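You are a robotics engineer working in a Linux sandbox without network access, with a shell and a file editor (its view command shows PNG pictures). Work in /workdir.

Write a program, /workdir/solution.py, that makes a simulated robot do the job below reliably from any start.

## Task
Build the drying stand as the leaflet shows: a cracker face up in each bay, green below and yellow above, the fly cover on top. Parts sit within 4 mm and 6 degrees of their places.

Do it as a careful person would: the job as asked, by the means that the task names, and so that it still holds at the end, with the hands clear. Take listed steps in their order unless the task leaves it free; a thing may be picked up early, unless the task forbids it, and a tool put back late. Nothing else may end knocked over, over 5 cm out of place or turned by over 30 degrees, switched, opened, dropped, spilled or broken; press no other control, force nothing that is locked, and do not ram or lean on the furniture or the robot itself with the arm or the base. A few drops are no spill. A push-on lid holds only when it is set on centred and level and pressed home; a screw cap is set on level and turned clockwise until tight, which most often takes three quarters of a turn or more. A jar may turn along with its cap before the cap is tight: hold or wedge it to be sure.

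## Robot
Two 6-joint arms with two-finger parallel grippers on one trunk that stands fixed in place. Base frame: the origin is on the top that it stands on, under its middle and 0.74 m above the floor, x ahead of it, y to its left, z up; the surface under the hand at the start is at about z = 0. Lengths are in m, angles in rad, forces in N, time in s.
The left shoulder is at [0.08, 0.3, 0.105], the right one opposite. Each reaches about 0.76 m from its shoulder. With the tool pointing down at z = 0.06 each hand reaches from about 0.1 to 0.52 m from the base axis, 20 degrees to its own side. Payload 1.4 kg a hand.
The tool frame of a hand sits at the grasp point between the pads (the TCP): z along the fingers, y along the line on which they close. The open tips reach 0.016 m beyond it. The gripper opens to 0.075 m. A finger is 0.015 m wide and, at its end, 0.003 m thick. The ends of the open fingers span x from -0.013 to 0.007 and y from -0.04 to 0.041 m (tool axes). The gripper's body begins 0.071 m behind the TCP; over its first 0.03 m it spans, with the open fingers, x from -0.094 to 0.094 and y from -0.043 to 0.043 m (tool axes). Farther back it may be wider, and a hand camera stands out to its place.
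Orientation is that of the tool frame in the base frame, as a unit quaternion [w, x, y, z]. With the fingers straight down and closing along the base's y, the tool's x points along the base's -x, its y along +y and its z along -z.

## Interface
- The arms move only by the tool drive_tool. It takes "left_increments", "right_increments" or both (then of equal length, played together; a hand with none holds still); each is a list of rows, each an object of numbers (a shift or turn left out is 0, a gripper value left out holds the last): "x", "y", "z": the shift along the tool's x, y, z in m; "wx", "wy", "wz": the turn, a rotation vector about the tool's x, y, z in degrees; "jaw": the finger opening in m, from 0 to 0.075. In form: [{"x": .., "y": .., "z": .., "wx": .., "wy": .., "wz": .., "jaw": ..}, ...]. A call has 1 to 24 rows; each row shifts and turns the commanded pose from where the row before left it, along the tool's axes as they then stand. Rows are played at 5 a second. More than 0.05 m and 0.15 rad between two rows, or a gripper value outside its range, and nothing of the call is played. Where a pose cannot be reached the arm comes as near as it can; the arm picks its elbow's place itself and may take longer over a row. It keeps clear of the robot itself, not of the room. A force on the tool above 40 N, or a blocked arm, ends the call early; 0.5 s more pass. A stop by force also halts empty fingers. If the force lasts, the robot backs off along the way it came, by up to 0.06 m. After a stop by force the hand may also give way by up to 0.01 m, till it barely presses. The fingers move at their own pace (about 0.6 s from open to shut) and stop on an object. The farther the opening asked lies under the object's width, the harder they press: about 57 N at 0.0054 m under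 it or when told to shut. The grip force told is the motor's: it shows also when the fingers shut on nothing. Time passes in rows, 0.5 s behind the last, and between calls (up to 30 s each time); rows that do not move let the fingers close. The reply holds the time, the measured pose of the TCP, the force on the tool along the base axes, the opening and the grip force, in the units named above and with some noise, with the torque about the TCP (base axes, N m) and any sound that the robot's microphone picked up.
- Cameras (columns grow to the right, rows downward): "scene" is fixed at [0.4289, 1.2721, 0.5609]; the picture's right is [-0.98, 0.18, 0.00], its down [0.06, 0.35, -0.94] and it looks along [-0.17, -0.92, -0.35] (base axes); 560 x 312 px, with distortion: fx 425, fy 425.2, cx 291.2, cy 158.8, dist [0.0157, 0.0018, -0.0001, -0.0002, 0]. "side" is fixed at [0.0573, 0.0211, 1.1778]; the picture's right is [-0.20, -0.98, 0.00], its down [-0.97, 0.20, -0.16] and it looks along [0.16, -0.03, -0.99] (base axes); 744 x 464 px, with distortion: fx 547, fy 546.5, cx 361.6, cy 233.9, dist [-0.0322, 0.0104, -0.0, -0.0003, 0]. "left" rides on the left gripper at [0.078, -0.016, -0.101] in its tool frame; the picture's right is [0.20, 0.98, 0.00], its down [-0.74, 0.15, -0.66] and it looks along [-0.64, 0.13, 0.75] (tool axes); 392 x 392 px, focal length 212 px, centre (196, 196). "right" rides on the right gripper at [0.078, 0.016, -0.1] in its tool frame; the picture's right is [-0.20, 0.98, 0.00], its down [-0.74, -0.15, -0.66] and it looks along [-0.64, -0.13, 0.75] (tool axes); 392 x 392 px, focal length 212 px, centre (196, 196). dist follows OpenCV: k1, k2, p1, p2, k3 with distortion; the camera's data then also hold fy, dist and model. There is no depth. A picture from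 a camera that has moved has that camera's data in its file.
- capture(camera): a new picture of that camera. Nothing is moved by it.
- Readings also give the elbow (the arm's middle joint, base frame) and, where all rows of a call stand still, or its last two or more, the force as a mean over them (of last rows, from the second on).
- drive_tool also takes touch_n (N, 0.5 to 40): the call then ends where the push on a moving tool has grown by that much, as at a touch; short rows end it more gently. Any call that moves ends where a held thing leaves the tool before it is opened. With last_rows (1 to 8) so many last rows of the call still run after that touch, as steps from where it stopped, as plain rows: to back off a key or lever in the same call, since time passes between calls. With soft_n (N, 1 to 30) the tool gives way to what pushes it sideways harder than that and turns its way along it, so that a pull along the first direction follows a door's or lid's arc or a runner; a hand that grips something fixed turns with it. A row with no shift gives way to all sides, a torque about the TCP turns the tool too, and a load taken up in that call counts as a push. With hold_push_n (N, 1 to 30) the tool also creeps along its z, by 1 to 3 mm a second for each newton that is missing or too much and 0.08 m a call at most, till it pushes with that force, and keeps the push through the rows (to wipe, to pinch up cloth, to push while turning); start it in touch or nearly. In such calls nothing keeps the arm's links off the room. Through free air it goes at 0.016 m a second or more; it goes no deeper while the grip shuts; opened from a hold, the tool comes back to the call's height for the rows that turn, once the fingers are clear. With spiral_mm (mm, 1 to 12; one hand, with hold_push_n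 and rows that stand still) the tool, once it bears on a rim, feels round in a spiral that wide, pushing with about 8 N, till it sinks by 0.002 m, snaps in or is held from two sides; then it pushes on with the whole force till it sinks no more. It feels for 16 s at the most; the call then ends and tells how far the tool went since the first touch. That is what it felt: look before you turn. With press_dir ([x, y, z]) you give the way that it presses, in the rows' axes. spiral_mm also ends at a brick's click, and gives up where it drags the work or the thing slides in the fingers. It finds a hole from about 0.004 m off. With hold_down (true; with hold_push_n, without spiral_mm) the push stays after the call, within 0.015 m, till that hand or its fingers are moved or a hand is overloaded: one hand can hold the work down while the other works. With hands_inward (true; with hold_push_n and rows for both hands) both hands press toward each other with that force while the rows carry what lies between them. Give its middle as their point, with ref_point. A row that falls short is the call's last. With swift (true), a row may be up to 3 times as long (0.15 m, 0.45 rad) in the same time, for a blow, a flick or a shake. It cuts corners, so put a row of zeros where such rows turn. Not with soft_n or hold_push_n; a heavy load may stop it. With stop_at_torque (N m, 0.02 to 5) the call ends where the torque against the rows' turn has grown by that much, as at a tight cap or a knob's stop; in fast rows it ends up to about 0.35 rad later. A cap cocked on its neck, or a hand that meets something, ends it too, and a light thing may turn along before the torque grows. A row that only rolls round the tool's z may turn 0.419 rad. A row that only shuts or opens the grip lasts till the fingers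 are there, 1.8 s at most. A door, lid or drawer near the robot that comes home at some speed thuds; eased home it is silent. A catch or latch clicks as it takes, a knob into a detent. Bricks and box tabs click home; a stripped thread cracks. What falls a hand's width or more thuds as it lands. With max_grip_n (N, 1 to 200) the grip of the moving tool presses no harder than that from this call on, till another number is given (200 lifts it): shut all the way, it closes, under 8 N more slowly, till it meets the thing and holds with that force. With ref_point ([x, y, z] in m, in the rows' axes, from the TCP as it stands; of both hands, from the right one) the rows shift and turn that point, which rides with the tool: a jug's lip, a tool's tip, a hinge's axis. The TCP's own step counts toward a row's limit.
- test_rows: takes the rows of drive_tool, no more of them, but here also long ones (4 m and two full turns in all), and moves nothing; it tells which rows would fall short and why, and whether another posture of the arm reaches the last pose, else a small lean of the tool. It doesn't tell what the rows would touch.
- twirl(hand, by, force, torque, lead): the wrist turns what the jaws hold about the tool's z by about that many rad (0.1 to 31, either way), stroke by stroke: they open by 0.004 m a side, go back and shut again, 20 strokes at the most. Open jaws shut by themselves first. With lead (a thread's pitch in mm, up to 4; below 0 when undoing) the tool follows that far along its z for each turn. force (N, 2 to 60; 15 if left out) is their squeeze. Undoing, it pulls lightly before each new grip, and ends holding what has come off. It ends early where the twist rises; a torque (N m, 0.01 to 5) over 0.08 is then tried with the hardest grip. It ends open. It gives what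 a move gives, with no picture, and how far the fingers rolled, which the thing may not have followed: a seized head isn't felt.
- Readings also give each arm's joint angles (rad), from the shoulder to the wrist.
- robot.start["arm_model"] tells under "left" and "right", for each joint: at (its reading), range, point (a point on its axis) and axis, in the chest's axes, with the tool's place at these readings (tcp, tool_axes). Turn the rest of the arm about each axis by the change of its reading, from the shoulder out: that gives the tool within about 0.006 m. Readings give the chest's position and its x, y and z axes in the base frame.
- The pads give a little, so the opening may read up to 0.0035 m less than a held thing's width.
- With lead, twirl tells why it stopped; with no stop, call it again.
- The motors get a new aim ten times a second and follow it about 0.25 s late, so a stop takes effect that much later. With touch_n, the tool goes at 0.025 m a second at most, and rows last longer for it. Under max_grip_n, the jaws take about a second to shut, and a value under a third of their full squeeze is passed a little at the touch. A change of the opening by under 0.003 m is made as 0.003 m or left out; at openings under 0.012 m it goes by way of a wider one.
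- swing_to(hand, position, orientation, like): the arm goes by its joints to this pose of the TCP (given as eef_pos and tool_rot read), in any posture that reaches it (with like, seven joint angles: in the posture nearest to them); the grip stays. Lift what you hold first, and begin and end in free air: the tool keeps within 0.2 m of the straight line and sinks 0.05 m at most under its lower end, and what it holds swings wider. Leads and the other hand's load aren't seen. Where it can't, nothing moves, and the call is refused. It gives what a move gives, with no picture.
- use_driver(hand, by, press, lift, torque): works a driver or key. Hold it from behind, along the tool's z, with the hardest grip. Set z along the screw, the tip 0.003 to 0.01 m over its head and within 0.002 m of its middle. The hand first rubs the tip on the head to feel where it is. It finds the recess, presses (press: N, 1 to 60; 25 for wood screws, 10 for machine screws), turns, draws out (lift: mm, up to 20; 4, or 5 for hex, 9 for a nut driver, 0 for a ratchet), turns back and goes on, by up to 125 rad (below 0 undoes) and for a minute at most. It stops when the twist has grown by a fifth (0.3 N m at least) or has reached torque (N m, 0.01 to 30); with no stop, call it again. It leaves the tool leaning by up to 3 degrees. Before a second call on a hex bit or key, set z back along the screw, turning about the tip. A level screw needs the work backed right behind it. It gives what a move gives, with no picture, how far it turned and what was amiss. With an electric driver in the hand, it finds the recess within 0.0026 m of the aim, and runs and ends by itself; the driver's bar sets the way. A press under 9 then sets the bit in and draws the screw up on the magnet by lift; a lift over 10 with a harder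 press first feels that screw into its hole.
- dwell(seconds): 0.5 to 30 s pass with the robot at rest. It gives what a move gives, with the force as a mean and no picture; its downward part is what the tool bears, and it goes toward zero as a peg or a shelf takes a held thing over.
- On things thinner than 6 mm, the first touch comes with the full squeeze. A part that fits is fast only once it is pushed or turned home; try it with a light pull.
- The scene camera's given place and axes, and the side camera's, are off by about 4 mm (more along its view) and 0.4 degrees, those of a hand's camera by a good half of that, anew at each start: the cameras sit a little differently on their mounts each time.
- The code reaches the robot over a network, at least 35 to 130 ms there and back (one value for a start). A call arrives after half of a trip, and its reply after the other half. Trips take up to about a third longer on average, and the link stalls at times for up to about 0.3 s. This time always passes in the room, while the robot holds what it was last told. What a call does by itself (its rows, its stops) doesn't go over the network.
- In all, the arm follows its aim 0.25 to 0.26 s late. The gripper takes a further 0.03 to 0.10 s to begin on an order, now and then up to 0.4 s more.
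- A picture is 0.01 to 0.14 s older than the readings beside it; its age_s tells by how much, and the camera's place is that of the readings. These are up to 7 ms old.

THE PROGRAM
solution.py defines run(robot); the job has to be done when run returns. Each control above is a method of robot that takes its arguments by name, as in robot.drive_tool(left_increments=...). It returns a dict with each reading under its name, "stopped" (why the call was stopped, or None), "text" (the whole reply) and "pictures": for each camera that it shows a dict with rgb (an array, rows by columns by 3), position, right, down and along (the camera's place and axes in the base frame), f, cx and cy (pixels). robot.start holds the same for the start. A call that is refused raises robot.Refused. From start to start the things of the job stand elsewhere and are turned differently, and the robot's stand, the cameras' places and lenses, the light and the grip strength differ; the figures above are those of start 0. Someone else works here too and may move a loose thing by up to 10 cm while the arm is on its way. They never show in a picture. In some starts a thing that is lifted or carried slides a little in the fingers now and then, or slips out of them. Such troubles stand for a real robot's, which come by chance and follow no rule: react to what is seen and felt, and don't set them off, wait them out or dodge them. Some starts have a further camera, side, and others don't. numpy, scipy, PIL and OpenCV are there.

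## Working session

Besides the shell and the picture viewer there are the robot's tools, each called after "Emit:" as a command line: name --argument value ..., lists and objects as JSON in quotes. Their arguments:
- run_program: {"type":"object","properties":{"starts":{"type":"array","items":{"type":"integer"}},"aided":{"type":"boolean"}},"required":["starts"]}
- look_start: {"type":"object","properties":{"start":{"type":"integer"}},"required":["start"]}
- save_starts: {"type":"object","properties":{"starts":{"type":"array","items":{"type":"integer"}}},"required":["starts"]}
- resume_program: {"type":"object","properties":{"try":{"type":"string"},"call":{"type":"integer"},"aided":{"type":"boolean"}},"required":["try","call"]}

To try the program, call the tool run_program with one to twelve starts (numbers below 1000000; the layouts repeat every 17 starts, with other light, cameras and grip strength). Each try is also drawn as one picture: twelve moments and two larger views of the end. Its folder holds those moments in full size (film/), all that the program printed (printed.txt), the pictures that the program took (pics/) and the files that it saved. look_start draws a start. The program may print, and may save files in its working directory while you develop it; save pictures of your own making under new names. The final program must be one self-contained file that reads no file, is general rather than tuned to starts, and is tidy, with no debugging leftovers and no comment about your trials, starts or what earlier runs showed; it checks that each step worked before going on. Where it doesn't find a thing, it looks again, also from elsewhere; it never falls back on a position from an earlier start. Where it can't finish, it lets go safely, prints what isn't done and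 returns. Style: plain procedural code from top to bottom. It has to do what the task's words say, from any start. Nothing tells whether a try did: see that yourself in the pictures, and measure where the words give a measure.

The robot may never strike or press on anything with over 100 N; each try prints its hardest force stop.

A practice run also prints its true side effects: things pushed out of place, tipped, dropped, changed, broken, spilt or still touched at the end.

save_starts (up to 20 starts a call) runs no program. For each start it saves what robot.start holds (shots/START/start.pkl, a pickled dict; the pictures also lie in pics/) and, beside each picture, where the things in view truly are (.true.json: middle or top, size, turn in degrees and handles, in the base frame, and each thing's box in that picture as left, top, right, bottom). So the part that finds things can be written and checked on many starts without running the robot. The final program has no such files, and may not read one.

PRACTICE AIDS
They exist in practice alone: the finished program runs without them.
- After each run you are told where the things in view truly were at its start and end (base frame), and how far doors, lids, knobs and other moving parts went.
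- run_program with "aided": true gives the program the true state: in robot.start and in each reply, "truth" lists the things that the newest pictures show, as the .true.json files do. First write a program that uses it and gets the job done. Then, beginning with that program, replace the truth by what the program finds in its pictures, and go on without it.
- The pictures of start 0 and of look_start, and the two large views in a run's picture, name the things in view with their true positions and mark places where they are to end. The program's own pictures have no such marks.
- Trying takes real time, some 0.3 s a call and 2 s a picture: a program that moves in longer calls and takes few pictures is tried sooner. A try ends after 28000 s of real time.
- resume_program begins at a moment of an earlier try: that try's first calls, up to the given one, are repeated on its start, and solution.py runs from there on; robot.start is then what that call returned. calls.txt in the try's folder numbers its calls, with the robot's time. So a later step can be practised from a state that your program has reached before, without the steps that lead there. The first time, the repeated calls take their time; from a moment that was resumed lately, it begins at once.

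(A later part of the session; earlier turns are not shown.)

```bash
cd /workdir && ls && wc -l src/*.py dbg.py && cat src/a_model.py
```

```text
ba.pkl
ba.py
both.sh
cal.py
cal0.pkl
col.py
dbg.py
e1.py
e2.py
e3.py
e4.py
ed.py
fake.py
kd.pkl
ke.py
ke2.py
ke3.py
keep_solution.py
kin.py
lib.py
m2.py
mk.py
mont.py
off.py
pics
probe_self.py
runs
shots
solution.py
src
src_bak1
src_bak2
st.py
start0
sv.py
t1.py
t10.py
t11.py
t12.py
t13.py
t14.py
t15.py
t16.py
t17.py
t18.py
t19.py
t2.py
t20.py
t21.py
t22.py
t23.py
t24.py
t3.pkl
t3.py
t4.py
t5.py
t6.py
t7.py
t8.py
t9.py
tr.py
v
vis.py
zoom.py
  378 src/a_model.py
  346 src/b_vision.py
  230 src/c_motion.py
  190 src/d_find.py
  276 src/e_handle.py
  124 src/f_job.py
   85 dbg.py
 1629 total
"""Builds the drying stand: four posts, two net frames with their crackers, and the fly cover.

The hand cameras do all the looking. Outlines of the parts are fitted to each picture, and one
Kalman filter holds both the parts' poses and the arms' errors. Each part is found, picked up,
lowered into its place in small checked steps, and measured there before the next one is begun.
"""

from copy import deepcopy
from itertools import product

import cv2
import numpy as np
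from scipy.ndimage import gaussian_filter
from scipy.spatial import ConvexHull, cKDTree
from scipy.spatial.distance import cdist

MM = 0.001
DEG = np.pi / 180
X, Y, Z = range(3)
HANDS = ("left", "right")
OTHER = {"left": "right", "right": "left"}


# ---------------------------------------------------------------------------------- poses

def shift(x=0.0, y=0.0, z=0.0):
    T = np.eye(4)
    T[:3, 3] = x, y, z
    return T


def turn(axis, angle):
    i, j = (axis + 1) % 3, (axis + 2) % 3
    T = np.eye(4)
    T[i, i] = T[j, j] = np.cos(angle)
    T[j, i] = np.sin(angle)
    T[i, j] = -T[j, i]
    return T


def inverse(T):
    back = np.eye(4)
    back[:3, :3] = T[:3, :3].T
    back[:3, 3] = -T[:3, 3] @ T[:3, :3]
    return back


def twist(v):
    """The pose with shift v[:3] and rotation vector v[3:]."""
    T = shift(*v[:3])
    T[:3, :3] = cv2.Rodrigues(np.array(v[3:], float))[0]
    return T


def untwist(T):
    return np.concatenate([T[:3, 3], cv2.Rodrigues(T[:3, :3].copy())[0].ravel()])


def adjoint(T):
    """Turns a small motion in the axes of T into one in base axes."""
    x, y, z = T[:3, 3]
    A = np.zeros((6, 6))
    A[:3, :3] = A[3:, 3:] = T[:3, :3]
    A[:3, 3:] = np.array([[0, -z, y], [z, 0, -x], [-y, x, 0]]) @ T[:3, :3]
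    return A


def moved(T, points):
    return points @ T[:3, :3].T + T[:3, 3]


def ramp(value, zero, one):
    return np.clip((value - zero) / (one - zero), 0, 1)


def norm(v):
    return np.linalg.norm(v, axis=-1)


# ---------------------------------------------------------------------------------- the arms

FOOT = {"left": shift(0.06, 0.3, 0.105), "right": shift(0.06, -0.3, 0.105)}
SHOULDER, UPPER_ARM, FOREARM, CRANK, WRIST = 0.02, 0.264, 0.2522, 0.2402, 0.0739
LINKS = [shift(), shift(SHOULDER), shift(z=UPPER_ARM), shift(-0.06, 0, 0.245), shift(z=WRIST), shift()]
AXES = [Z, Y, Y, Y, X, Z]
TCP = shift(0.044, 0, 0.1663)
LOWEST = np.array([-2.4, -1.3, 0.42, -1.536, -1.536, -2.059])
HIGHEST = np.array([2.4, 2.059, 2.95, 1.536, 1.536, 2.059])
BACKLASH = 0.002
RESTING = np.array([0.0, -0.6, 1.5, 1.2, 0.0, 0.0])
DOWN = turn(Y, np.pi)


def link_frames(foot, q):
    """The frames of the six joints and of the tool."""
    frames = []
    for link, axis, angle in zip(LINKS, AXES, q):
        foot = foot @ link @ turn(axis, angle)
        frames.append(foot)
    return frames + [foot @ TCP]


def joint_angles(foot, tool):
    """The joint angles that give this tool pose, whatever their range; None if it is too far."""
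    wrist = inverse(foot) @ tool @ inverse(TCP)
    heading = np.arctan2(wrist[1, 3], wrist[0, 3])
    M = turn(Z, -heading) @ wrist
    pitch = np.arctan2(M[0, 2], M[2, 2]) % (2 * np.pi)
    out, up = M[0, 3] - SHOULDER - WRIST * np.sin(pitch), M[2, 3] - WRIST * np.cos(pitch)
    cosine = (out ** 2 + up ** 2 - UPPER_ARM ** 2 - FOREARM ** 2) / (2 * UPPER_ARM * FOREARM)
    if abs(cosine) >= 1:
        return None
    bend = np.arccos(cosine)
    shoulder = np.arctan2(out, up) - np.arctan2(FOREARM * np.sin(bend), UPPER_ARM + FOREARM * cosine)
    return np.array([heading, shoulder, bend + CRANK, pitch - shoulder - bend - CRANK,
                     np.arcsin(np.clip(-M[1, 2], -1, 1)), np.arctan2(M[1, 0], M[1, 1])])


def sag(q):
    """How far each joint gives under the weight of the hand, unseen by its motor."""
    pitch = q[1] + q[2] + q[3]
    roll_lever = 0.04 * np.sin(q[4]) * np.cos(pitch)
    wrist_lever = (WRIST + 0.04 * np.cos(q[4])) * np.sin(pitch)
    elbow_lever = wrist_lever + FOREARM * np.sin(q[1] + q[2] - CRANK)
    shoulder_lever = elbow_lever + UPPER_ARM * np.sin(q[1])
    return np.array([0, 0.0204 * shoulder_lever, -0.0118 * elbow_lever,
                     0.0506 * wrist_lever + 0.001 * np.tanh(wrist_lever / 0.005),
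                     0.127 * roll_lever + 0.0015 * np.tanh(roll_lever / 0.005), 0])


def arm_balls():
    """Balls (x, y, z, radius in mm) that cover each link of an arm, in that link's frame."""
    foot = [(0, 0, -75, 48), (0, 0, -38, 50), (12, 0, 0, 52)]
    upper_arm = [(0, 0, z, 42) for z in (75, 115, 155, 195, 240)]
    forearm = [(-15, 0, 0, 55)] + [(-60, 0, z, 38) for z in (30, 75, 120, 165, 205, 245)]
    wrist = [(0, 0, 25, 35), (-40, 0, 74, 36), (-65, 0, 74, 36)]
    motor = [(0, 0, z, 33) for z in (-10, 20, 50)]
    return {0: foot, 1: upper_arm, 2: forearm, 3: wrist, 5: motor}


def finger_balls():
    """Balls that cover the finger on the +y side when it is shut, in the tool frame (mm)."""
    balls = []
    for z in (14.5, 10, 4, -3, -11, -20, -31, -45, -62):
        radius = np.interp(-z, (-16, 17, 49), (3, 7.5, 26)) / 2
        back = np.interp(-z, (-16, 35, 58), (-6, -50, -95))
        count = int((7 - back) / max(5.5, 1.4 * radius)) + 1
        balls += [(x, radius, z, radius) for x in np.linspace(7 - radius, back + radius, count)]
    return balls


def palm_balls(side):
    """Balls that cover the gripper's body and its camera, in the tool frame (mm)."""
    body = [(x, y, -82, 20) for x in (-78, -55, -32, -9) for y in (-36, -12, 12, 36)]
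    stalk = [(x, side * (x + 20) / 6, -112 + x / 12, 9) for x in (-10, 5, 20, 35, 50)]
    return body + stalk + [(80, side * 16 + y, -104, 17) for y in (-8, 8)]


ARM_BALLS = {link: np.array(balls) * MM for link, balls in arm_balls().items()}
FINGER_BALLS = np.array(finger_balls()) * MM
PALM_BALLS = {"left": np.array(palm_balls(-1)) * MM, "right": np.array(palm_balls(1)) * MM}
FOOT_BALLS = len(ARM_BALLS[0])
LONG_LINKS = FOOT_BALLS + len(ARM_BALLS[1]) + len(ARM_BALLS[2]) - 2
ALL_LINKS = sum(map(len, ARM_BALLS.values()))


# ---------------------------------------------------------------------------------- the parts

PLAIN, WOOD, BAMBOO, YELLOW, GREEN, PURPLE, RED, BLUE, WHITE, PALE, HOLE = range(11)

# Range of hue (degrees) and of saturation in the plane of log(red / green) and log(blue / green).
HUES = {WOOD: (-58, -22, 0.22, 1.2), BAMBOO: (-84, -58, 0.3, 1.05), YELLOW: (-95, -70, 0.85, 9),
        GREEN: (-150, -97, 0.35, 9), PURPLE: (24, 60, 0.35, 9), RED: (-8, 24, 0.55, 9),
        BLUE: (115, 175, 0.45, 9)}


def solid(corners, colour, rounded):
    """A convex piece with the given corners (mm). Pieces that are PLAIN have no outline to match."""
    corners = np.array(corners, float) * MM
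    hull = ConvexHull(corners)
    faces, edges = hull.equations, []
    for i in range(0 if colour == PLAIN else len(faces)):
        for k, j in enumerate(hull.neighbors[i]):
            if j > i and faces[i, :3] @ faces[j, :3] < 0.9999:
                a, b = corners[np.delete(hull.simplices[i], k)]
                count = max(1, round(norm(b - a) / (3 * MM)))
                edges += [np.concatenate([a + (s + 0.5) / count * (b - a), (b - a) / count, faces[i], faces[j]])
                          for s in range(count)]
    half = np.ptp(corners, axis=0) / 2
    return dict(colour=colour, faces=np.unique(faces.round(6), axis=0), edges=np.reshape(edges, (-1, 14)),
                middle=corners.min(0) + half, half=half, rounding=half[X] if rounded else 0.0)


def box(xs, ys, zs, colour=PLAIN):
    return solid([(x, y, z) for x in xs for y in ys for z in zs], colour, False)


def lathe(profile, colour=PLAIN, x=0, y=0):
    """A round piece about an upright axis, from pairs of height and radius."""
    angles = np.arange(20) * np.pi / 10
    return solid([(x + 1.006 * r * np.cos(a), y + 1.006 * r * np.sin(a), z) for z, r in profile for a in angles],
                 colour, True)


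HOLES = [(x, y) for x in (-131, 131) for y in (-29, 29)]
BAYS = (-78, 0, 78)
RAIL = 42.25 * MM
BASE_TOP, POST_FOOT, POST_LENGTH, NET, FRAME_TOP = 28 * MM, 8 * MM, 127 * MM, 4 * MM, 16 * MM
BOARD_TOP, CRACKER_RADIUS, HOLDER_FLOOR, LEAFLET_SLOPE = 8 * MM, 27.5 * MM, 5.5 * MM, 62 * DEG
HOLDER_HOLES = np.array([-82.5, -27.5, 27.5, 82.5]) * MM
LEDGE = {"purple": 56 * MM, "red": 112 * MM}


def bores(radius, z):
    return [lathe([(z - 0.1, radius), (z + 0.05, radius)], HOLE, x, y) for x, y in HOLES]


def net_frame(colour, bore):
    pieces = [box((-115.5, 115.5), (-38.5, 38.5), (0.5, 3.5), colour)]
    for s in (-1, 1):
        pieces += [box((s * 115.5, s * 146), (-46, 46), (0, 16), colour),
                   box((-115.5, 115.5), (s * 38.5, s * 46), (0, 16), BAMBOO),
                   box((s * 36.8, s * 41.2), (-38.5, 38.5), (0.5, 10.8), BAMBOO)]
    return pieces + bores(bore, 16)


def cracker(colour):
    return [lathe([(2, 24), (5, 27), (8, 26), (11, 18)], colour), lathe([(11, 13.3), (14.8, 8)], PURPLE)]


SHAPES = {
    "base": [box((-146, 146), (-58, 58), (0, 28), WOOD)] + bores(9.2, 28),
    "holder": [box((-110, 110), (-18, 18), (0, 20), WOOD)],
    "post": [lathe([(0, 6), (1.5, 7), (20, 7)], BAMBOO), lathe([(20, 10.5), (48, 10.5)], BAMBOO),
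             lathe([(48, 7.1), (102, 7.1), (104, 5.5)], BAMBOO), lathe([(103, 4), (119, 4), (127, 0.8)], BAMBOO)],
    "purple": net_frame(PURPLE, 8.9),
    "red": net_frame(RED, 5.5),
    "green": cracker(GREEN),
    "yellow": cracker(YELLOW),
    "cover": [box((-112, 112), (-46, 46), (25.7, 26), WHITE), box((-111.9, 111.9), (-45.9, 45.9), (0, 25.7), PALE),
              lathe([(26, 12), (52, 12)])],
    "board": [box((-122.5, 122.5), (-82.5, 82.5), (7.7, 8), WHITE), box((-122.3, 122.3), (-82.3, 82.3), (0, 7.7))],
    "leaflet": [box((0, 305), (-215, 215), (-15, 0))],
    "table": [box((-500, 1500), (-1500, 1500), (-100, 0))],
    "wall": [box((0, 500), (-1500, 1500), (0, 1500))],
    "trunk": [lathe([(0, 52), (85, 52)], x=-10), lathe([(0, 35), (900, 35)], x=-20)]
    + [box((20, 100), (y - 102, y + 102), (0, 12)) for y in (-300, 300)],
    "unexplored": [box((190, 800), (-1000, 1000), (0, 135))],
    "haze": [box((-220, 220), (-220, 220), (0, 100))],
    "camera": [],
}

# The points of each part that must be well over their places as it is lowered (m).
KEY_POINTS = {kind: np.array(points) * MM for kinds, points in (
    (["post"], [(0, 0, 0), (0, 0, 40)]), (["purple", "red"], [(x, y, 0) for x, y in HOLES]),
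    (["green", "yellow"], [(-10, 0, 0), (10, 0, 0)]), (["cover"], [(-112, 0, 0), (112, 0, 0)])) for kind in kinds}


# ---------------------------------------------------------------------------------- what is known

# belief: the filter's state and covariance, with six numbers for each slot. parts: each thing's kind, what it is
# on or held by, and its rough pose there. arms: the latest readings. session: the robot and other odds and ends.
belief, slots, parts, arms, session = {}, {}, {}, {}, {}


def spread(across, up, tilt, spin):
    """Standard deviations of a pose, from mm and degrees."""
    return np.array([across * MM, across * MM, up * MM, tilt * DEG, tilt * DEG, spin * DEG])


def believe(slot, sigma, mean=0.0):
    """Starts a slot of the filter afresh."""
    if slot not in slots:
        slots[slot] = slice(len(belief["x"]), len(belief["x"]) + 6)
        belief.update(x=np.pad(belief["x"], (0, 6)), P=np.pad(belief["P"], (0, 6)))
    at = slots[slot]
    belief["x"][at] = mean
    belief["P"][at] = belief["P"][:, at] = 0
    belief["P"][at, at] = np.diag(np.square(sigma))


def loosen(slot, sigma, axes=np.eye(4)):
    """Allows for an unseen motion of this size, along and about the given axes of the slot's own frame."""
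    belief["P"][slots[slot], slots[slot]] += adjoint(axes) @ np.diag(np.square(sigma)) @ adjoint(axes).T


def snapshot():
    return deepcopy((belief, slots, parts))


def restore(saved):
    for store, old in zip((belief, slots, parts), deepcopy(saved)):
        store.clear()
        store.update(old)


def estimate(slot):
    return belief["x"][slots[slot]]


def true_foot(hand):
    return FOOT[hand] @ twist(estimate(hand + " foot"))


def true_frames(hand, q):
    """The true link frames of an arm whose motors read q."""
    slack = np.array([arms[hand]["slack"], 0, 0, 0, 0, 0])
    return link_frames(true_foot(hand), q + sag(q) + slack + estimate(hand + " joints") + estimate(hand + " play"))


def motor_angles(hand, tool, margin=0.02):
    """The motor angles that truly bring the tool to this pose; None if it is out of reach."""
    q = joint_angles(true_foot(hand), tool)
    if q is None:
        return None
    q = q - estimate(hand + " joints") - estimate(hand + " play")
    q = q - sag(q)
    q[0] -= arms[hand]["slack"]
    return q if min((q - LOWEST).min(), (HIGHEST - q).min()) > margin else None


def pose_and_slope(name):
    """The pose of a part or hand, and how it moves with the filter's state."""
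    if name in parts:
        T, slope = pose_and_slope(parts[name]["on"])
        T = T @ parts[name]["anchor"] @ twist(estimate(name))
        slope[:, slots[name]] = adjoint(T)
        return T, slope
    slope = np.zeros((6, len(belief["x"])))
    if name is None:
        return np.eye(4), slope
    frames = true_frames(name, arms[name]["q"])
    slope[:, slots[name + " foot"]] = adjoint(true_foot(name))
    screws = np.array([adjoint(frame)[:, 3 + axis] for frame, axis in zip(frames, AXES)]).T
    slope[:, slots[name + " joints"]] = slope[:, slots[name + " play"]] = screws
    return frames[-1], slope


def where(name):
    return pose_and_slope(name)[0]


def kind_of(name):
    return name.split()[0]


def note_part(name, on, pose, sigma=np.zeros(6)):
    """Records that a part is at this pose (base frame) and moves with `on`: a hand, a part or nothing."""
    parts[name] = dict(on=on, anchor=inverse(where(on)) @ pose, doubt=0)
    believe(name, sigma)


def lost(name):
    """Whether much of the part's outline was missing from the latest pictures."""
    return parts[name]["doubt"] > 45


def between(a, b):
    """The pose of b in the frame of a."""
    return inverse(where(a)) @ where(b)


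def family(name):
    """The part or hand, and all that rides on it."""
    return [name] + [member for child in parts if parts[child]["on"] == name for member in family(child)]


def held_by(hand):
    return [name for name in family(hand)[1:] if kind_of(name) != "camera"]


def balls_of(hand, q, jaw):
    """The balls (x, y, z, radius) that cover an arm: its links, its fingers, and last its camera."""
    frames = true_frames(hand, q)
    finger = FINGER_BALLS + [0, jaw / 2, 0, 0]
    groups = [(frames[link], balls) for link, balls in ARM_BALLS.items()]
    groups.append((frames[-1], np.concatenate([finger, finger * [1, -1, 1, 1], PALM_BALLS[hand]])))
    return np.concatenate([np.column_stack([moved(T, balls[:, :3]), balls[:, 3]]) for T, balls in groups]), frames[-1]
```

```bash
cd /workdir && cat src/b_vision.py
```

```text
# ---------------------------------------------------------------------------------- seeing

# How far the true outline may stray from the modelled one (mm), and how much of it must be matched.
ROUGHNESS = np.array([{GREEN: 2.0, YELLOW: 2.0, WHITE: 0.6, PALE: 0.6}.get(colour, 0.15) for colour in range(HOLE + 1)])
LEAST_SHARE = {"green": 0.45, "yellow": 0.45, "cover": 0.5, "board": 0.5, "post": 0.5}
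LOST_SHARE = 0.3

# Parts whose long sides still match when they have been moved along them, so that their ends must match too.
OBLONG = ("base", "holder", "purple", "red", "cover")


def develop(picture):
    """A picture's light values, and a map for each colour of how well the pixels agree with it."""
    rgb = picture["rgb"].astype(np.float32)
    soft = cv2.GaussianBlur(rgb, (0, 0), 0.8) + 4
    u, v = np.log(soft[..., 0] / soft[..., 1]), np.log(soft[..., 2] / soft[..., 1])
    grey = (np.hypot(u, v) < 0.25) & (soft[..., 1] > 45)
    if grey.sum() > 1000:
        u, v = u - np.median(u[grey]), v - np.median(v[grey])
    hue, saturation = np.degrees(np.arctan2(v, u)), np.hypot(u, v)
    maps = np.zeros((HOLE + 1,) + u.shape, np.float32)
    for colour, (first, last, weakest, strongest) in HUES.items():
        maps[colour] = (ramp(hue, first - 4, first + 4) * ramp(hue, last + 4, last - 4)
                        * ramp(saturation, 0.6 * weakest, 1.3 * weakest)
                        * ramp(saturation, 1.2 * strongest, 0.9 * strongest))
    maps[WHITE] = maps[PALE] = 5 * np.log(soft.min(2))
    maps[HOLE] = -2.5 * np.log(soft.sum(2))
    return dict(light=cv2.GaussianBlur(255 * (rgb / 255) ** 1.8, (0, 0), 0.6), maps=maps, f=picture["f"],
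                centre=np.array([picture["cx"], picture["cy"]]) - 0.5)


def pixels(view, points):
    """Where points in the camera's frame show in the picture."""
    return points[..., :2] / np.maximum(points[..., 2:], 1e-3) * view["f"] + view["centre"]


def inside(view, px, border=4):
    return (np.abs(px - view["centre"]) < view["centre"] - border).all(-1)


def rays(view, px):
    directions = np.column_stack([(px - view["centre"]) / view["f"], np.ones(len(px))])
    return directions / norm(directions)[:, None]


def sample(image, px):
    px = px.astype(np.float32)
    return cv2.remap(image, px[..., 0], px[..., 1], cv2.INTER_LINEAR, borderMode=cv2.BORDER_REPLICATE)


def agreement(view, colours, px):
    """For each row of pixels, how well they agree with that row's colour."""
    values = np.zeros(px.shape[:-1], np.float32)
    for colour in np.unique(colours):
        values[colours == colour] = sample(view["maps"][colour], px[colours == colour])
    return values


def first_hits(camera, directions, names):
    """Casts rays from the camera; gives the number, colour and distance of the first piece that each meets."""
    count = len(directions)
    piece_hit, colour_hit, depth, number = np.zeros(count, int), np.full(count, PLAIN), np.full(count, 9.0), 0
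    for name in names:
        M = inverse(where(name)) @ camera
        eye, along = M[:3, 3], directions @ M[:3, :3].T
        for piece in SHAPES[kind_of(name)]:
            number += 1
            to_middle, faces = piece["middle"] - eye, piece["faces"]
            miss = to_middle @ to_middle - np.maximum(along @ to_middle, 0) ** 2
            near = np.flatnonzero(miss < piece["half"] @ piece["half"])
            if len(near):
                slant = along[near] @ faces[:, :3].T + 1e-12
                cross = -(faces[:, :3] @ eye + faces[:, 3]) / slant
                enter, leave = np.where(slant < 0, cross, -9).max(1), np.where(slant > 0, cross, 9).min(1)
                hit = (0 < enter) & (enter < leave) & (enter < depth[near])
                piece_hit[near[hit]], colour_hit[near[hit]], depth[near[hit]] = number, piece["colour"], enter[hit]
    return piece_hit, colour_hit, depth


def robot_depth(camera, directions, balls):
    """How far each ray from the camera gets before it meets the robot."""
    centres, radii = moved(inverse(camera), balls[:, :3]), 1.2 * balls[:, 3] + 1.5 * MM
    ahead = (centres[:, Z] > 0) & (norm(centres) > radii + 0.015)
    centres, radii = centres[ahead].astype(np.float32), radii[ahead].astype(np.float32)
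    along = directions.astype(np.float32) @ centres.T
    return np.where((centres ** 2).sum(1) - along ** 2 < radii ** 2, along - radii, 9).min(1, initial=9)


def robot_balls():
    return np.concatenate([balls_of(hand, arms[hand]["q"], arms[hand]["jaw"])[0] for hand in HANDS])


def in_sight():
    """The parts that may show in a picture."""
    return [name for name in parts if kind_of(name) not in ("camera", "table", "wall", "unexplored", "haze")]


def outlines(view, names):
    """Points along the visible outlines of the named parts, as the belief has them."""
    camera, shown, rows, number = where(view["camera"]), in_sight(), [np.zeros((0, 13))], 0
    for name in shown:
        M = inverse(camera) @ where(name)
        eye = inverse(M)[:, 3]
        for piece in SHAPES[kind_of(name)]:
            number += 1
            if name not in names:
                continue
            edges = piece["edges"]
            edges = edges[(edges[:, 6:10] @ eye > 0) != (edges[:, 10:] @ eye > 0)]
            seen = moved(M, edges[:, :3])
            px = pixels(view, seen)
            along = pixels(view, moved(M, edges[:, :3] + edges[:, 3:6])) - px
            length = norm(along) + 1e-9
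            normal = along[:, ::-1] * [1, -1] / length[:, None]
            inward = pixels(view, seen + 0.02 * (moved(M, piece["middle"]) - seen)) - px
            normal *= -np.sign((normal * inward).sum(1))[:, None]
            tags = np.full((len(edges), 3), (names.index(name), number, piece["colour"]))
            block = np.column_stack([edges[:, :3], px, normal, np.minimum(length, 4) / 4, norm(seen), tags, edges[:, 3]])
            rows.append(block[(seen[:, Z] > 0.02) & inside(view, px) & (norm(seen) < 0.7)])
    rows = np.concatenate(rows)
    px, normal, (part, piece, colour) = rows[:, 3:5], rows[:, 5:7], rows[:, 9:12].astype(int).T
    directions = rays(view, np.concatenate([px - 0.7 * normal, px + 0.7 * normal, px + 3 * normal]))
    pieces, colours, _ = (a.reshape(3, -1) for a in first_hits(camera, directions, shown))
    clear = robot_depth(camera, directions, robot_balls()).reshape(3, -1) > rows[:, 8] + 10 * MM
    keep = (pieces[0] == piece) & (colours[1:] != colour).all(0) & clear.all(0)
    rough = ROUGHNESS[colour] * MM * view["f"] / rows[:, 8]
    edges = dict(point=rows[:, :3], px=px, normal=normal, weight=rows[:, 7], rough=rough, part=part,
                 inner=colour, outer=colours[1], crosswise=np.abs(rows[:, 12]) < 0.5 * MM)
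    return {key: value[keep] for key, value in edges.items()}


def match(view, edges, reach):
    """Seeks each outline point's edge across the outline; gives its offset in pixels and how sure it is."""
    steps = np.arange(-np.ceil(reach.max()) - 3, np.ceil(reach.max()) + 3.1, 0.5)
    line = edges["px"][:, None] + steps[:, None] * edges["normal"][:, None]
    light = sample(view["light"], line)
    inner, outer = agreement(view, edges["inner"], line), agreement(view, edges["outer"], line)
    outer[edges["outer"] >= WHITE] = 0
    ends = np.maximum(inner[:, 2:-10], inner[:, 3:-9]) - inner[:, 10:-2]
    begins = np.maximum(outer[:, 10:-2], outer[:, 9:-3]) - outer[:, 2:-10]
    fitting = np.clip(np.maximum(ends, 0.7 * begins), 0.45 * np.isin(edges["inner"], (WHITE, PALE))[:, None], 1)
    step = norm(light[:, 7:-5] - light[:, 5:-7])
    contrast = step / (light[:, 6:-6].mean(2) + 12)
    fitting[:, 1:-1] *= (step[:, 1:-1] >= step[:, :-2]) & (step[:, 1:-1] > step[:, 2:])
    away = steps[6:-6] / reach[:, None]
    score = fitting * np.sqrt(np.minimum(contrast, 0.4)) * np.exp(-0.5 * away ** 2) * (np.abs(away) <= 1)
    i, j = np.arange(len(score)), score[:, 1:-1].argmax(1) + 1
    before, peak, after = step[i, j - 1], step[i, j], step[i, j + 1]
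    offset = steps[6 + j] + 0.25 * np.clip((before - after) / np.minimum(before - 2 * peak + after, -1e-9), -1, 1)
    return offset + 0.15, fitting[i, j] * ramp(contrast[i, j], 0.04, 0.2) * (score[i, j] > 0)


def common_shift(view, edges, chosen, reach):
    """The shift in the picture that best lays the chosen outline points on their colours."""
    steps = np.arange(-reach, reach + 0.1, 2)
    shifts = np.stack(np.meshgrid(steps, steps), -1).reshape(-1, 2)
    chosen = chosen[::1 + len(chosen) // 400]
    px, normal, colour = edges["px"][chosen, None] + shifts, edges["normal"][chosen, None], edges["inner"][chosen]
    score = sum(edges["weight"][chosen] @ np.clip(agreement(view, colour, px - gap * normal)
                                                  - agreement(view, colour, px + gap * normal), -0.3, 1)
                for gap in (1.5, 4))
    return shifts[(score * (1 - 0.2 * norm(shifts) / reach)).argmax()]


def project_edges(view, edges, names):
    """The outline points' pixels now, and how they move across the outline with the filter's state."""
    camera, camera_slope = pose_and_slope(view["camera"])
    px, slope = np.zeros_like(edges["px"]), np.zeros((len(edges["px"]), len(belief["x"])))
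    for index in np.unique(edges["part"]):
        own = edges["part"] == index
        T, part_slope = pose_and_slope(names[index])
        points, normal = moved(T, edges["point"][own]), edges["normal"][own]
        seen = moved(inverse(camera), points)
        across = np.column_stack([normal, -(normal * seen[:, :2]).sum(1) / seen[:, Z]]) * view["f"] / seen[:, 2:]
        across = across @ camera[:3, :3].T
        px[own] = pixels(view, seen)
        slope[own] = np.column_stack([across, np.cross(points, across)]) @ (part_slope - camera_slope)
    return px, slope


def fit(view, names):
    """Updates the belief from one picture; gives for each part its length of outline and the share that matched."""
    before, P = belief["x"].copy(), belief["P"]
    reach_limit, verdict = 32.0, {}
    for stage in range(7):
        edges = outlines(view, names)
        if edges["weight"].sum() < 5:
            belief["x"] = before
            return {}
        px, slope = project_edges(view, edges, names)
        used = np.flatnonzero(np.abs(slope).max(0) > 1e-9)
        slope, prior = slope[:, used], P[np.ix_(used, used)]
        reach = np.clip(3 * np.sqrt(((slope @ prior) * slope).sum(1)), 2.5, reach_limit)
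        vague = np.flatnonzero(reach > 12) if stage == 0 else []
        if len(vague) > 20:
            reach_limit = 24.0
            offset, sure = np.zeros(len(px)), np.zeros(len(px))
            offset[vague] = edges["normal"][vague] @ common_shift(view, edges, vague, reach.max())
            sure[vague] = 1
        else:
            reach_limit = min(reach.max(), 16)
            offset, sure = match(view, edges, np.minimum(reach + edges["rough"], 16))
        target = px + offset[:, None] * edges["normal"]
        last = reach_limit <= 2.5 and stage > 0
        for _ in range(3):
            px, slope = project_edges(view, edges, names)
            error, slope = ((target - px) * edges["normal"]).sum(1), slope[:, used]
            scale = np.hypot(0.25 * np.minimum(reach, reach_limit), 1.5 * edges["rough"])
            weight = sure * edges["weight"] / (1 + (error / scale) ** 2) / (1.0 + scale ** 2)
            information = slope.T @ (weight[:, None] * slope)
            pull = slope.T @ (weight * error) + information @ (belief["x"] - before)[used]
            gain = P[:, used] @ np.linalg.inv(np.eye(len(used)) + information @ prior)
            belief["x"] = before + gain @ pull
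        if last:
            break
        reach_limit = max(2.5, 0.55 * reach_limit)
    P = P - gain @ information @ P[used]
    belief["P"] = (P + P.T) / 2
    matched = edges["weight"] * (sure > 0.3) * (np.abs(error) < np.hypot(1.3, 1.2 * edges["rough"]))
    lit = sample(view["light"], px[:, None] + np.array([[-2.5], [2.5]]) * edges["normal"][:, None]).max((1, 2)) > 18
    telling = lit & ((edges["inner"] != BAMBOO) | (edges["outer"] != WOOD))
    for index in np.unique(edges["part"]):
        own = edges["part"] == index
        shown = np.maximum(edges["weight"] * telling, matched)[own] + 1e-9
        share = matched[own].sum() / shown.sum()
        if kind_of(names[index]) in OBLONG:
            ends = edges["crosswise"][own]
            share = min(share, (matched[own] @ ends + 3) / (shown @ ends + 3) + 0.15)
        verdict[names[index]] = (shown.sum(), share)
    return verdict


def absorb(view, names):
    """Learns from one picture, leaving out parts that are not where they were thought."""
    now = dict(arms)
    arms.update(view["arms"])
    for hand in HANDS:
        if belief.get(hand) != arms[hand]["posture"]:
            believe(hand + " play", np.array([0.06, 0.04, 0.04, 0.06, 0.09, 0.07]) * DEG)
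            loosen(hand + " joints", np.full(6, 0.01 * DEG))
            belief[hand] = arms[hand]["posture"]
    before = dict(x=belief["x"].copy(), P=belief["P"].copy())
    verdict = view["verdict"] = fit(view, names)
    absent = [name for name, (length, share) in verdict.items() if share < LEAST_SHARE.get(kind_of(name), 0.6)]
    if absent:
        belief.update(before)
        fit(view, [name for name in names if name not in absent])
    for name, (length, share) in verdict.items():
        if length > 10:
            parts[name]["doubt"] = (parts[name]["doubt"] + length * (share < LOST_SHARE)) * (name in absent)
    view["pose"] = where(view["camera"])
    view["balls"] = robot_balls()
    arms.update(now)


def seen_at(views, colours, points):
    """The mean agreement of the points (rows by columns by 3) with the colours, and in how many views they show."""
    total, count = np.zeros(points.shape[:2], np.float32), np.zeros(points.shape[:2], np.float32)
    for view in views:
        side = np.arange(0, 2 * view["centre"][0] + 2, 4)
        grid = np.stack(np.meshgrid(side, side), -1)
        free = robot_depth(view["pose"], rays(view, grid.reshape(-1, 2)), view["balls"]) > 1
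        free = cv2.erode(free.reshape(grid.shape[:2]).astype(np.float32), np.ones((3, 3)))
        seen = moved(inverse(view["pose"]), points)
        px = pixels(view, seen)
        steep = ramp((view["pose"][Z, 3] - points[..., Z]) / norm(seen), 0.3, 0.75)
        weight = sample(free, px / 4) * inside(view, px, 2) * (seen[..., Z] > 0.03) * steep
        values = sum(view["maps"][colour] for colour in colours)
        if colours == [WHITE]:
            values = values - np.median(values[:len(values) // 2])
        total += weight * sample(values, px)
        count += weight
    return total / np.maximum(count, 1e-3), count


def rectangle(x, y, count=12):
    """Points and outward directions around a rectangle with these half sizes (mm)."""
    long_sides = [(x * s, y * side, 0, side) for s in np.linspace(-0.9, 0.9, count) for side in (-1, 1)]
    return long_sides + [(x * side, y * s, side, 0) for s in np.linspace(-0.6, 0.6, 6) for side in (-1, 1)]


def circle(radius):
    return [(radius * np.cos(a), radius * np.sin(a), np.cos(a), np.sin(a)) for a in np.arange(16) * np.pi / 8]


def negative(outline):
    return [(x, y, -nx, -ny) for x, y, nx, ny in outline]


# How a thing looks from above: the height of its outline (mm), the turns to try (degrees), and outlines with
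# the colours that they enclose.
PLANS = {
    "base": (28, range(0, 180, 4), [([WOOD, BAMBOO, PURPLE, RED], rectangle(146, 58)), ([WOOD], rectangle(146, 58))]),
    "holder": (18, range(0, 180, 4), [([WOOD, BAMBOO], rectangle(110, 18))]),
    "purple": (12, range(0, 180, 4), [([PURPLE, BAMBOO], rectangle(146, 46)), ([PURPLE], rectangle(146, 38))]),
    "red": (12, range(0, 180, 4), [([RED, BAMBOO], rectangle(146, 46)), ([RED], rectangle(146, 38))]),
    "cover": (24, range(0, 180, 4), [([WHITE], rectangle(112, 46))]),
    "board": (8, range(0, 180, 4), [([WHITE], rectangle(122.5, 82.5))]),
    "green": (9, [0], [([GREEN], circle(26) + negative(circle(10))), ([PURPLE], circle(10))]),
    "yellow": (9, [0], [([YELLOW], circle(26) + negative(circle(10))), ([PURPLE], circle(10))]),
    "leaflet": (45, [0], [([RED], [(24, y + 10 * side, 0, side) for y in (-25, -177) for side in (-1, 1)]
                          + [(24, y + 10 * side, 0, side) for y in (-25, -177) for side in (-1, 1)])]),
}


def candidates(plan, views, floor=0.0, count=4):
    """The likeliest poses of a thing that stands at the height `floor`, with their scores from 0 to 1."""
    height, turns, features = plan
    cell, gap, pad = 4 * MM, 7 * MM, 50
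    xs, ys = np.arange(-0.05, 0.72, cell), np.arange(-0.85, 0.68, cell)
    points = np.stack(np.meshgrid(xs, ys, [floor + height * MM], indexing="ij"), -1)[:, :, 0]
    maps = []
    for colours, _ in features:
        values, views_of_it = seen_at(views, colours, points)
        maps.append(np.pad(np.where(views_of_it > 0.05, values, np.nan), pad, constant_values=np.nan))
    best, best_turn = np.zeros(points.shape[:2], np.float32), np.zeros(points.shape[:2])
    for angle in np.array(turns) * DEG:
        score, R = np.zeros_like(best), turn(Z, angle)[:2, :2]
        for values, (_, outline) in zip(maps, features):
            for x, y, *outward in outline:
                (i, j), (k, m) = [pad + np.rint(R @ (np.array([x, y]) * MM + side * gap * np.array(outward)) / cell)
                                  .astype(int) for side in (-1, 1)]
                step = values[i:i + len(xs), j:j + len(ys)] - values[k:k + len(xs), m:m + len(ys)]
                score += np.fmin(np.fmax(step, 0), 1) / (len(outline) * len(features))
        best_turn[score > best] = angle
        best = np.maximum(best, score)
    best, found = cv2.GaussianBlur(best, (0, 0), 0.7), []
    for _ in range(count):
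        i, j = np.unravel_index(best.argmax(), best.shape)
        found.append((best[i, j], shift(xs[i], ys[j], floor) @ turn(Z, best_turn[i, j])))
        best[norm(points[..., :2] - points[i, j, :2]) < 0.04] = 0
    return found


def find_clutter(views, crackers):
    """Points that fill the upright pink, green and blue things beside the work, but for the crackers."""
    levels = np.arange(0.015, 0.13, 0.0125)
    floor = np.stack(np.meshgrid(np.arange(0.1, 0.72, 0.005), np.arange(0.0, 0.8, 0.005), [0], indexing="ij"), -1)[:, :, 0]
    layers = [seen_at(views, [GREEN, PURPLE, BLUE], floor + [0, 0, z]) for z in levels]
    agreeing = gaussian_filter([values * (count > 0.1) for values, count in layers], (1, 1.5, 1.5), mode="nearest")
    filled = np.logical_and.accumulate(agreeing > 0.57)
    filled &= norm(floor[:, :, None, :2] - crackers).min(2) > 0.045
    filled[1:] |= filled[5]
    return np.concatenate([floor[filled[i]] + [0, 0, levels[i] + 0.004] for i in range(1, len(levels))] + [[[9, 9, 9]]])
```

```bash
cd /workdir && cat src/c_motion.py
```

```text
# ---------------------------------------------------------------------------------- planning

CLEAR = 16 * MM


def part_balls(name):
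    """Small balls along the edges of a part, in its own frame."""
    points = np.concatenate([piece["edges"][:, :3] for piece in SHAPES[kind_of(name)]])
    _, first = np.unique(np.floor(points / (9 * MM)), axis=0, return_index=True)
    return np.column_stack([points[first], np.full(len(first), 1 * MM)])


def load_balls(name, in_tool):
    balls = part_balls(name)
    return np.column_stack([moved(in_tool, balls[:, :3]), balls[:, 3]])


def surroundings(hand, other_postures=None, **supposed):
    """All that the arm must keep clear of, and what it carries, ready for `gaps`.

    Parts may be supposed to be at other poses, or gone (None), and the other arm in other postures.
    """
    held = [name for name in held_by(hand) if name not in supposed]
    poses = {**{name: where(name) for name in parts if name not in held}, **supposed}
    placed = [(T, piece) for name, T in poses.items() if T is not None
              for piece in SHAPES[kind_of(name)] if piece["colour"] != HOLE]
    into = np.array([inverse(T @ shift(*piece["middle"]))[:3] for T, piece in placed])
    rounding = np.array([piece["rounding"] for _, piece in placed])
    half = np.array([piece["half"] for _, piece in placed]) - np.outer(rounding, (1, 1, 0))
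    other = OTHER[hand]
    return dict(into=into.transpose(2, 1, 0).reshape(4, -1), half=half.T, rounding=rounding,
                load=np.concatenate([load_balls(name, between(hand, name)) for name in held] + [np.zeros((0, 4))]),
                other=np.concatenate([balls_of(other, q, arms[other]["jaw"])[0]
                                      for q in other_postures or [arms[other]["q"]]]))


def distances(balls, around):
    """The distance from the nearest of the balls to each piece around."""
    local = (balls[:, :3] @ around["into"][:3] + around["into"][3]).reshape(len(balls), 3, -1)
    dx, dy, dz = np.maximum(np.abs(local) - around["half"], 0).transpose(1, 0, 2)
    across = np.maximum(np.sqrt(dx ** 2 + dy ** 2) - around["rounding"], 0)
    return (np.sqrt(across ** 2 + dz ** 2) - balls[:, 3:]).min(0)


def gaps(hand, q, jaw, around):
    """The distances from the arm and its load to each thing around, less a margin for all but the fingers."""
    balls, tool = balls_of(hand, q, jaw)
    balls[:ALL_LINKS, 3] += 5 * MM
    balls[-len(PALM_BALLS[hand]):, 3] += 4 * MM
    balls = np.concatenate([balls, np.column_stack([moved(tool, around["load"][:, :3]), around["load"][:, 3]])])
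    centres, radii = balls[:, :3], balls[:, 3:]
    to_other = cdist(centres, around["other"][:, :3]) - radii - around["other"][:, 3]
    to_itself = cdist(centres[ALL_LINKS:], centres[:LONG_LINKS]) - radii[ALL_LINKS:] - radii[:LONG_LINKS, 0]
    to_clutter = session["clutter"].query(centres, distance_upper_bound=0.1)[0] - radii[:, 0] - 12 * MM
    return np.append(distances(balls[FOOT_BALLS:], around),
                     [to_other.min() - 0.015, 2.5 * (to_itself.min() + 5 * MM), min(to_clutter[FOOT_BALLS:].min(), 1)])


def body_gap(hand, q, jaw):
    """How much nearer the robot would let the hand come to its trunk and feet, which it judges by its motors."""
    balls, tool = balls_of(hand, q, jaw)
    x, y, z = moved(link_frames(FOOT[hand], q)[-1] @ inverse(tool), balls[ALL_LINKS:, :3]).T
    to_foot = np.hypot(x - 0.06, norm(np.maximum(np.column_stack([abs(abs(y) - 0.3) - 0.08, z - 0.04]), 0))) - 0.04
    to_trunk = norm(np.maximum(np.column_stack([np.hypot(x + 0.01, y) - 0.052, z - 0.085]), 0)) - 0.005
    return (np.minimum(to_foot, to_trunk) - balls[ALL_LINKS:, 3]).min()


def sweep(a, b):
    """About how far the hand and its load travel between two sets of joint angles."""
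    return norm((a - b) * [0.45, 0.4, 0.35, 0.25, 0.2, 0.15])


def route(hand, goal):
    """Joint angles to pass through so that the arm reaches the goal untouched; None if no way is found."""
    start, jaw, around = arms[hand]["q"], arms[hand]["jaw"], surroundings(hand)
    ends = [(q, gaps(hand, q, jaw, around)) for q in (start, goal)]

    def free(a, b):
        count = int(sweep(a, b) / 0.012) + 2
        for s in session["random"].permutation(count) / (count - 1):
            q = a + s * (b - a)
            need = np.min([np.minimum(CLEAR, gap - 1.5 * MM + 0.1 * sweep(q, end)) for end, gap in ends], axis=0)
            if (gaps(hand, q, jaw, around) < need).any():
                return False
        return True

    if free(start, goal):
        return [goal]
    share = session["random"].uniform(-0.1, 1.1, (400, 1))
    vias = start + share * (goal - start) + session["random"].normal(size=(400, 6)) * (
        np.linspace(0.05, 0.9, 400)[:, None] * [0.6, 0.7, 0.8, 0.7, 0.5, 0.7])
    vias = np.clip(vias, LOWEST + 0.06, HIGHEST - 0.06)
    from_start, to_goal = [], []
    for via in sorted(vias, key=lambda q: sweep(start, q) + sweep(q, goal)):
        if gaps(hand, via, jaw, around).min() < CLEAR:
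            continue
        onward, backward = free(via, goal), free(start, via)
        if onward and backward:
            return [via, goal]
        pairs = [(via, q) for q in to_goal if backward] + [(q, via) for q in from_start if onward]
        for a, b in sorted(pairs, key=lambda pair: sweep(*pair))[:2]:
            if free(a, b):
                return [a, b, goal]
        from_start += [via] * backward
        to_goal += [via] * onward
    return None


def viewpoints(hand, points, distance, elevation, unlike, other_postures):
    """Joint angles from which the hand's camera sees the points, in other ways than from `unlike`; the best first."""
    random, mount, target, options = session["random"], between("camera " + hand, hand), points.mean(0), []
    former = np.reshape([(target - eye) / norm(target - eye) for eye in unlike], (-1, 3))
    for wide in np.linspace(0.2, 1.6, 2500):
        off = random.normal(size=4) * wide
        up, far = elevation + 15 * DEG * off[0], distance * np.exp(0.2 * off[1] if off[1] > 0 else 0.1 * off[1])
        aim = shift(*target) @ turn(Z, random.uniform(-np.pi, np.pi)) @ turn(Y, -np.pi / 2 - up) @ shift(z=-far)
        camera = (aim @ turn(Z, random.uniform(-np.pi, np.pi)) @ turn(Y, 28 * DEG * np.tanh(off[2] / 2))
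                  @ turn(X, (20 * np.tanh(off[3] / 2) - 14) * DEG))
        q = motor_angles(hand, camera @ mount, 0.08)
        if q is not None:
            likeness = ((former @ aim[:3, Z]) ** 2).max(initial=0)
            options.append((off @ off + 1.5 * sweep(q, arms[hand]["q"]) + 5 * likeness, q, camera))
    around, rated = surroundings(hand, other_postures), []
    blockers = [name for name in in_sight() if parts[name]["on"] not in HANDS]
    for cost, q, camera in sorted(options, key=lambda option: option[0]):
        if len(rated) < 60 and gaps(hand, q, arms[hand]["jaw"], around).min() > 0.02:
            seen = moved(inverse(camera), points[::1 + len(points) // 40])
            sight = seen / norm(seen)[:, None]
            robot = np.concatenate([around["other"], balls_of(hand, q, arms[hand]["jaw"])[0]])
            depth = np.minimum(first_hits(camera, sight, blockers)[2] + 0.02, robot_depth(camera, sight, robot))
            visible = (depth > norm(seen)) & (np.abs(seen[:, :2]).max(1) < 0.85 * seen[:, Z])
            rated += [(cost - 12 * visible.mean(), q)] * bool(visible.any())
    return [q for _, q in sorted(rated, key=lambda option: option[0])]


# ---------------------------------------------------------------------------------- moving

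def take_readings(reply):
    for hand in HANDS:
        w, *axis = reply[hand + "_tool_rot"]
        rotation = 2 * np.arctan2(norm(axis), w) * np.array(axis) / norm(axis)
        note_tool(hand, twist([*reply[hand + "_eef_pos"], *rotation]))
        arms[hand].update(jaw=reply[hand + "_gripper_width"], force=np.array(reply[hand + "_ft_force"]))


def note_tool(hand, tool):
    """Records the tool pose as the motors read it. Readings that barely differ count as the same posture."""
    q, arm = joint_angles(FOOT[hand], tool), dict(arms[hand])
    arm["slack"] = np.clip(arm["slack"] - (q[0] - arm["q"][0]), -BACKLASH, BACKLASH)
    arm["posture"] += sweep(q, arm["q"]) > 4 * MM
    arms[hand] = dict(arm, q=q, tool=tool)


def drive(hand, stations, stride=0.04, jaw=None, **options):
    """Drives the motors through the joint angles, from the pose that they read; False if the arm was stopped."""
    q, tools = arms[hand]["q"], [arms[hand]["tool"]]
    for station in stations:
        count = int(max(sweep(q, station) / stride, np.abs(station - q).sum() / 0.4)) + 1
        while True:
            leg = [link_frames(FOOT[hand], q + (station - q) * (i + 1) / count)[-1] for i in range(count)]
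            steps = np.array([untwist(inverse(a) @ b) for a, b in zip(tools[-1:] + leg, leg)])
            if norm(steps[:, :3]).max() < stride and norm(steps[:, 3:]).max() < 3.4 * stride:
                break
            count += 1
        q, tools = station, tools + leg
    rows = [dict(zip(("x", "y", "z", "wx", "wy", "wz"), map(float, untwist(inverse(a) @ b) / [1, 1, 1, DEG, DEG, DEG])))
            for a, b in zip(tools, tools[1:])] + [{}]
    if jaw is not None:
        rows[0]["jaw"] = float(jaw)
    for first in range(0, len(rows), 24):
        reply = session["robot"].drive_tool(**{hand + "_increments": rows[first:first + 24]}, **options)
        take_readings(reply)
        if reply["stopped"]:
            print(f"The {hand} arm was stopped: {reply['stopped']}")
            return False
    return True


def travel(hand, goal, stride=0.04):
    """Moves the arm to the joint angles through free air."""
    way = route(hand, goal)
    return way is not None and all(drive(hand, [q], stride) for q in way)


def park(hand):
    return sweep(arms[hand]["q"], RESTING) < 0.03 or travel(hand, RESTING)


def capture(hand):
    picture = session["robot"].capture(camera=hand)["pictures"][hand]
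    note_tool(hand, camera_pose(picture) @ inverse(parts["camera " + hand]["anchor"]))
    return dict(develop(picture), camera="camera " + hand, arms=dict(arms))


def camera_pose(picture):
    left, _, right = np.linalg.svd(np.column_stack([picture["right"], picture["down"], picture["along"]]))
    T = shift(*picture["position"])
    T[:3, :3] = left @ right
    return T


def go_to_view(hand, points, distance, elevation, unlike=(), other_postures=None):
    """Moves a hand's camera to where it sees the points, from about so far away and so many degrees up."""
    return any(travel(hand, q) for q in viewpoints(hand, points, distance, elevation * DEG, unlike, other_postures)[:5])


def begin(robot):
    """Sets up the belief from the first readings."""
    for store in (belief, slots, parts, arms, session):
        store.clear()
    belief.update(x=np.zeros(0), P=np.zeros((0, 0)))
    session.update(robot=robot, random=np.random.default_rng(0), clutter=cKDTree([[9, 9, 9]]), failures=[])
    for hand in HANDS:
        arms[hand] = dict(q=np.zeros(6), slack=0.0, posture=0)
        believe(hand + " foot", np.array([8 * MM, 3 * MM, 2 * MM, 0.2 * DEG, 0.25 * DEG, 0]),
                [0, 0, -2.2 * MM, 0, -1 * DEG, 0])
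        believe(hand + " joints", np.array([0.4, 0.35, 0.5, 2.2, 1.4, 3]) * DEG, np.array([0, 0.1, 0.5, 0, 0, 0]) * DEG)
        believe(hand + " play", np.zeros(6))
    take_readings(robot.start)
    for hand in HANDS:
        mount = inverse(arms[hand]["tool"]) @ camera_pose(robot.start["pictures"][hand])
        parts["camera " + hand] = dict(on=hand, anchor=mount)
        believe("camera " + hand, spread(1.8, 3, 0.2, 0.2))
    note_part("table", None, shift())
    note_part("trunk", None, shift())
    note_part("unexplored", None, shift())
    note_part("wall 0", None, shift(0.51) @ turn(Y, 20 * DEG))
    note_part("wall 1", None, shift(y=-0.44) @ turn(Z, -np.pi / 2))
```

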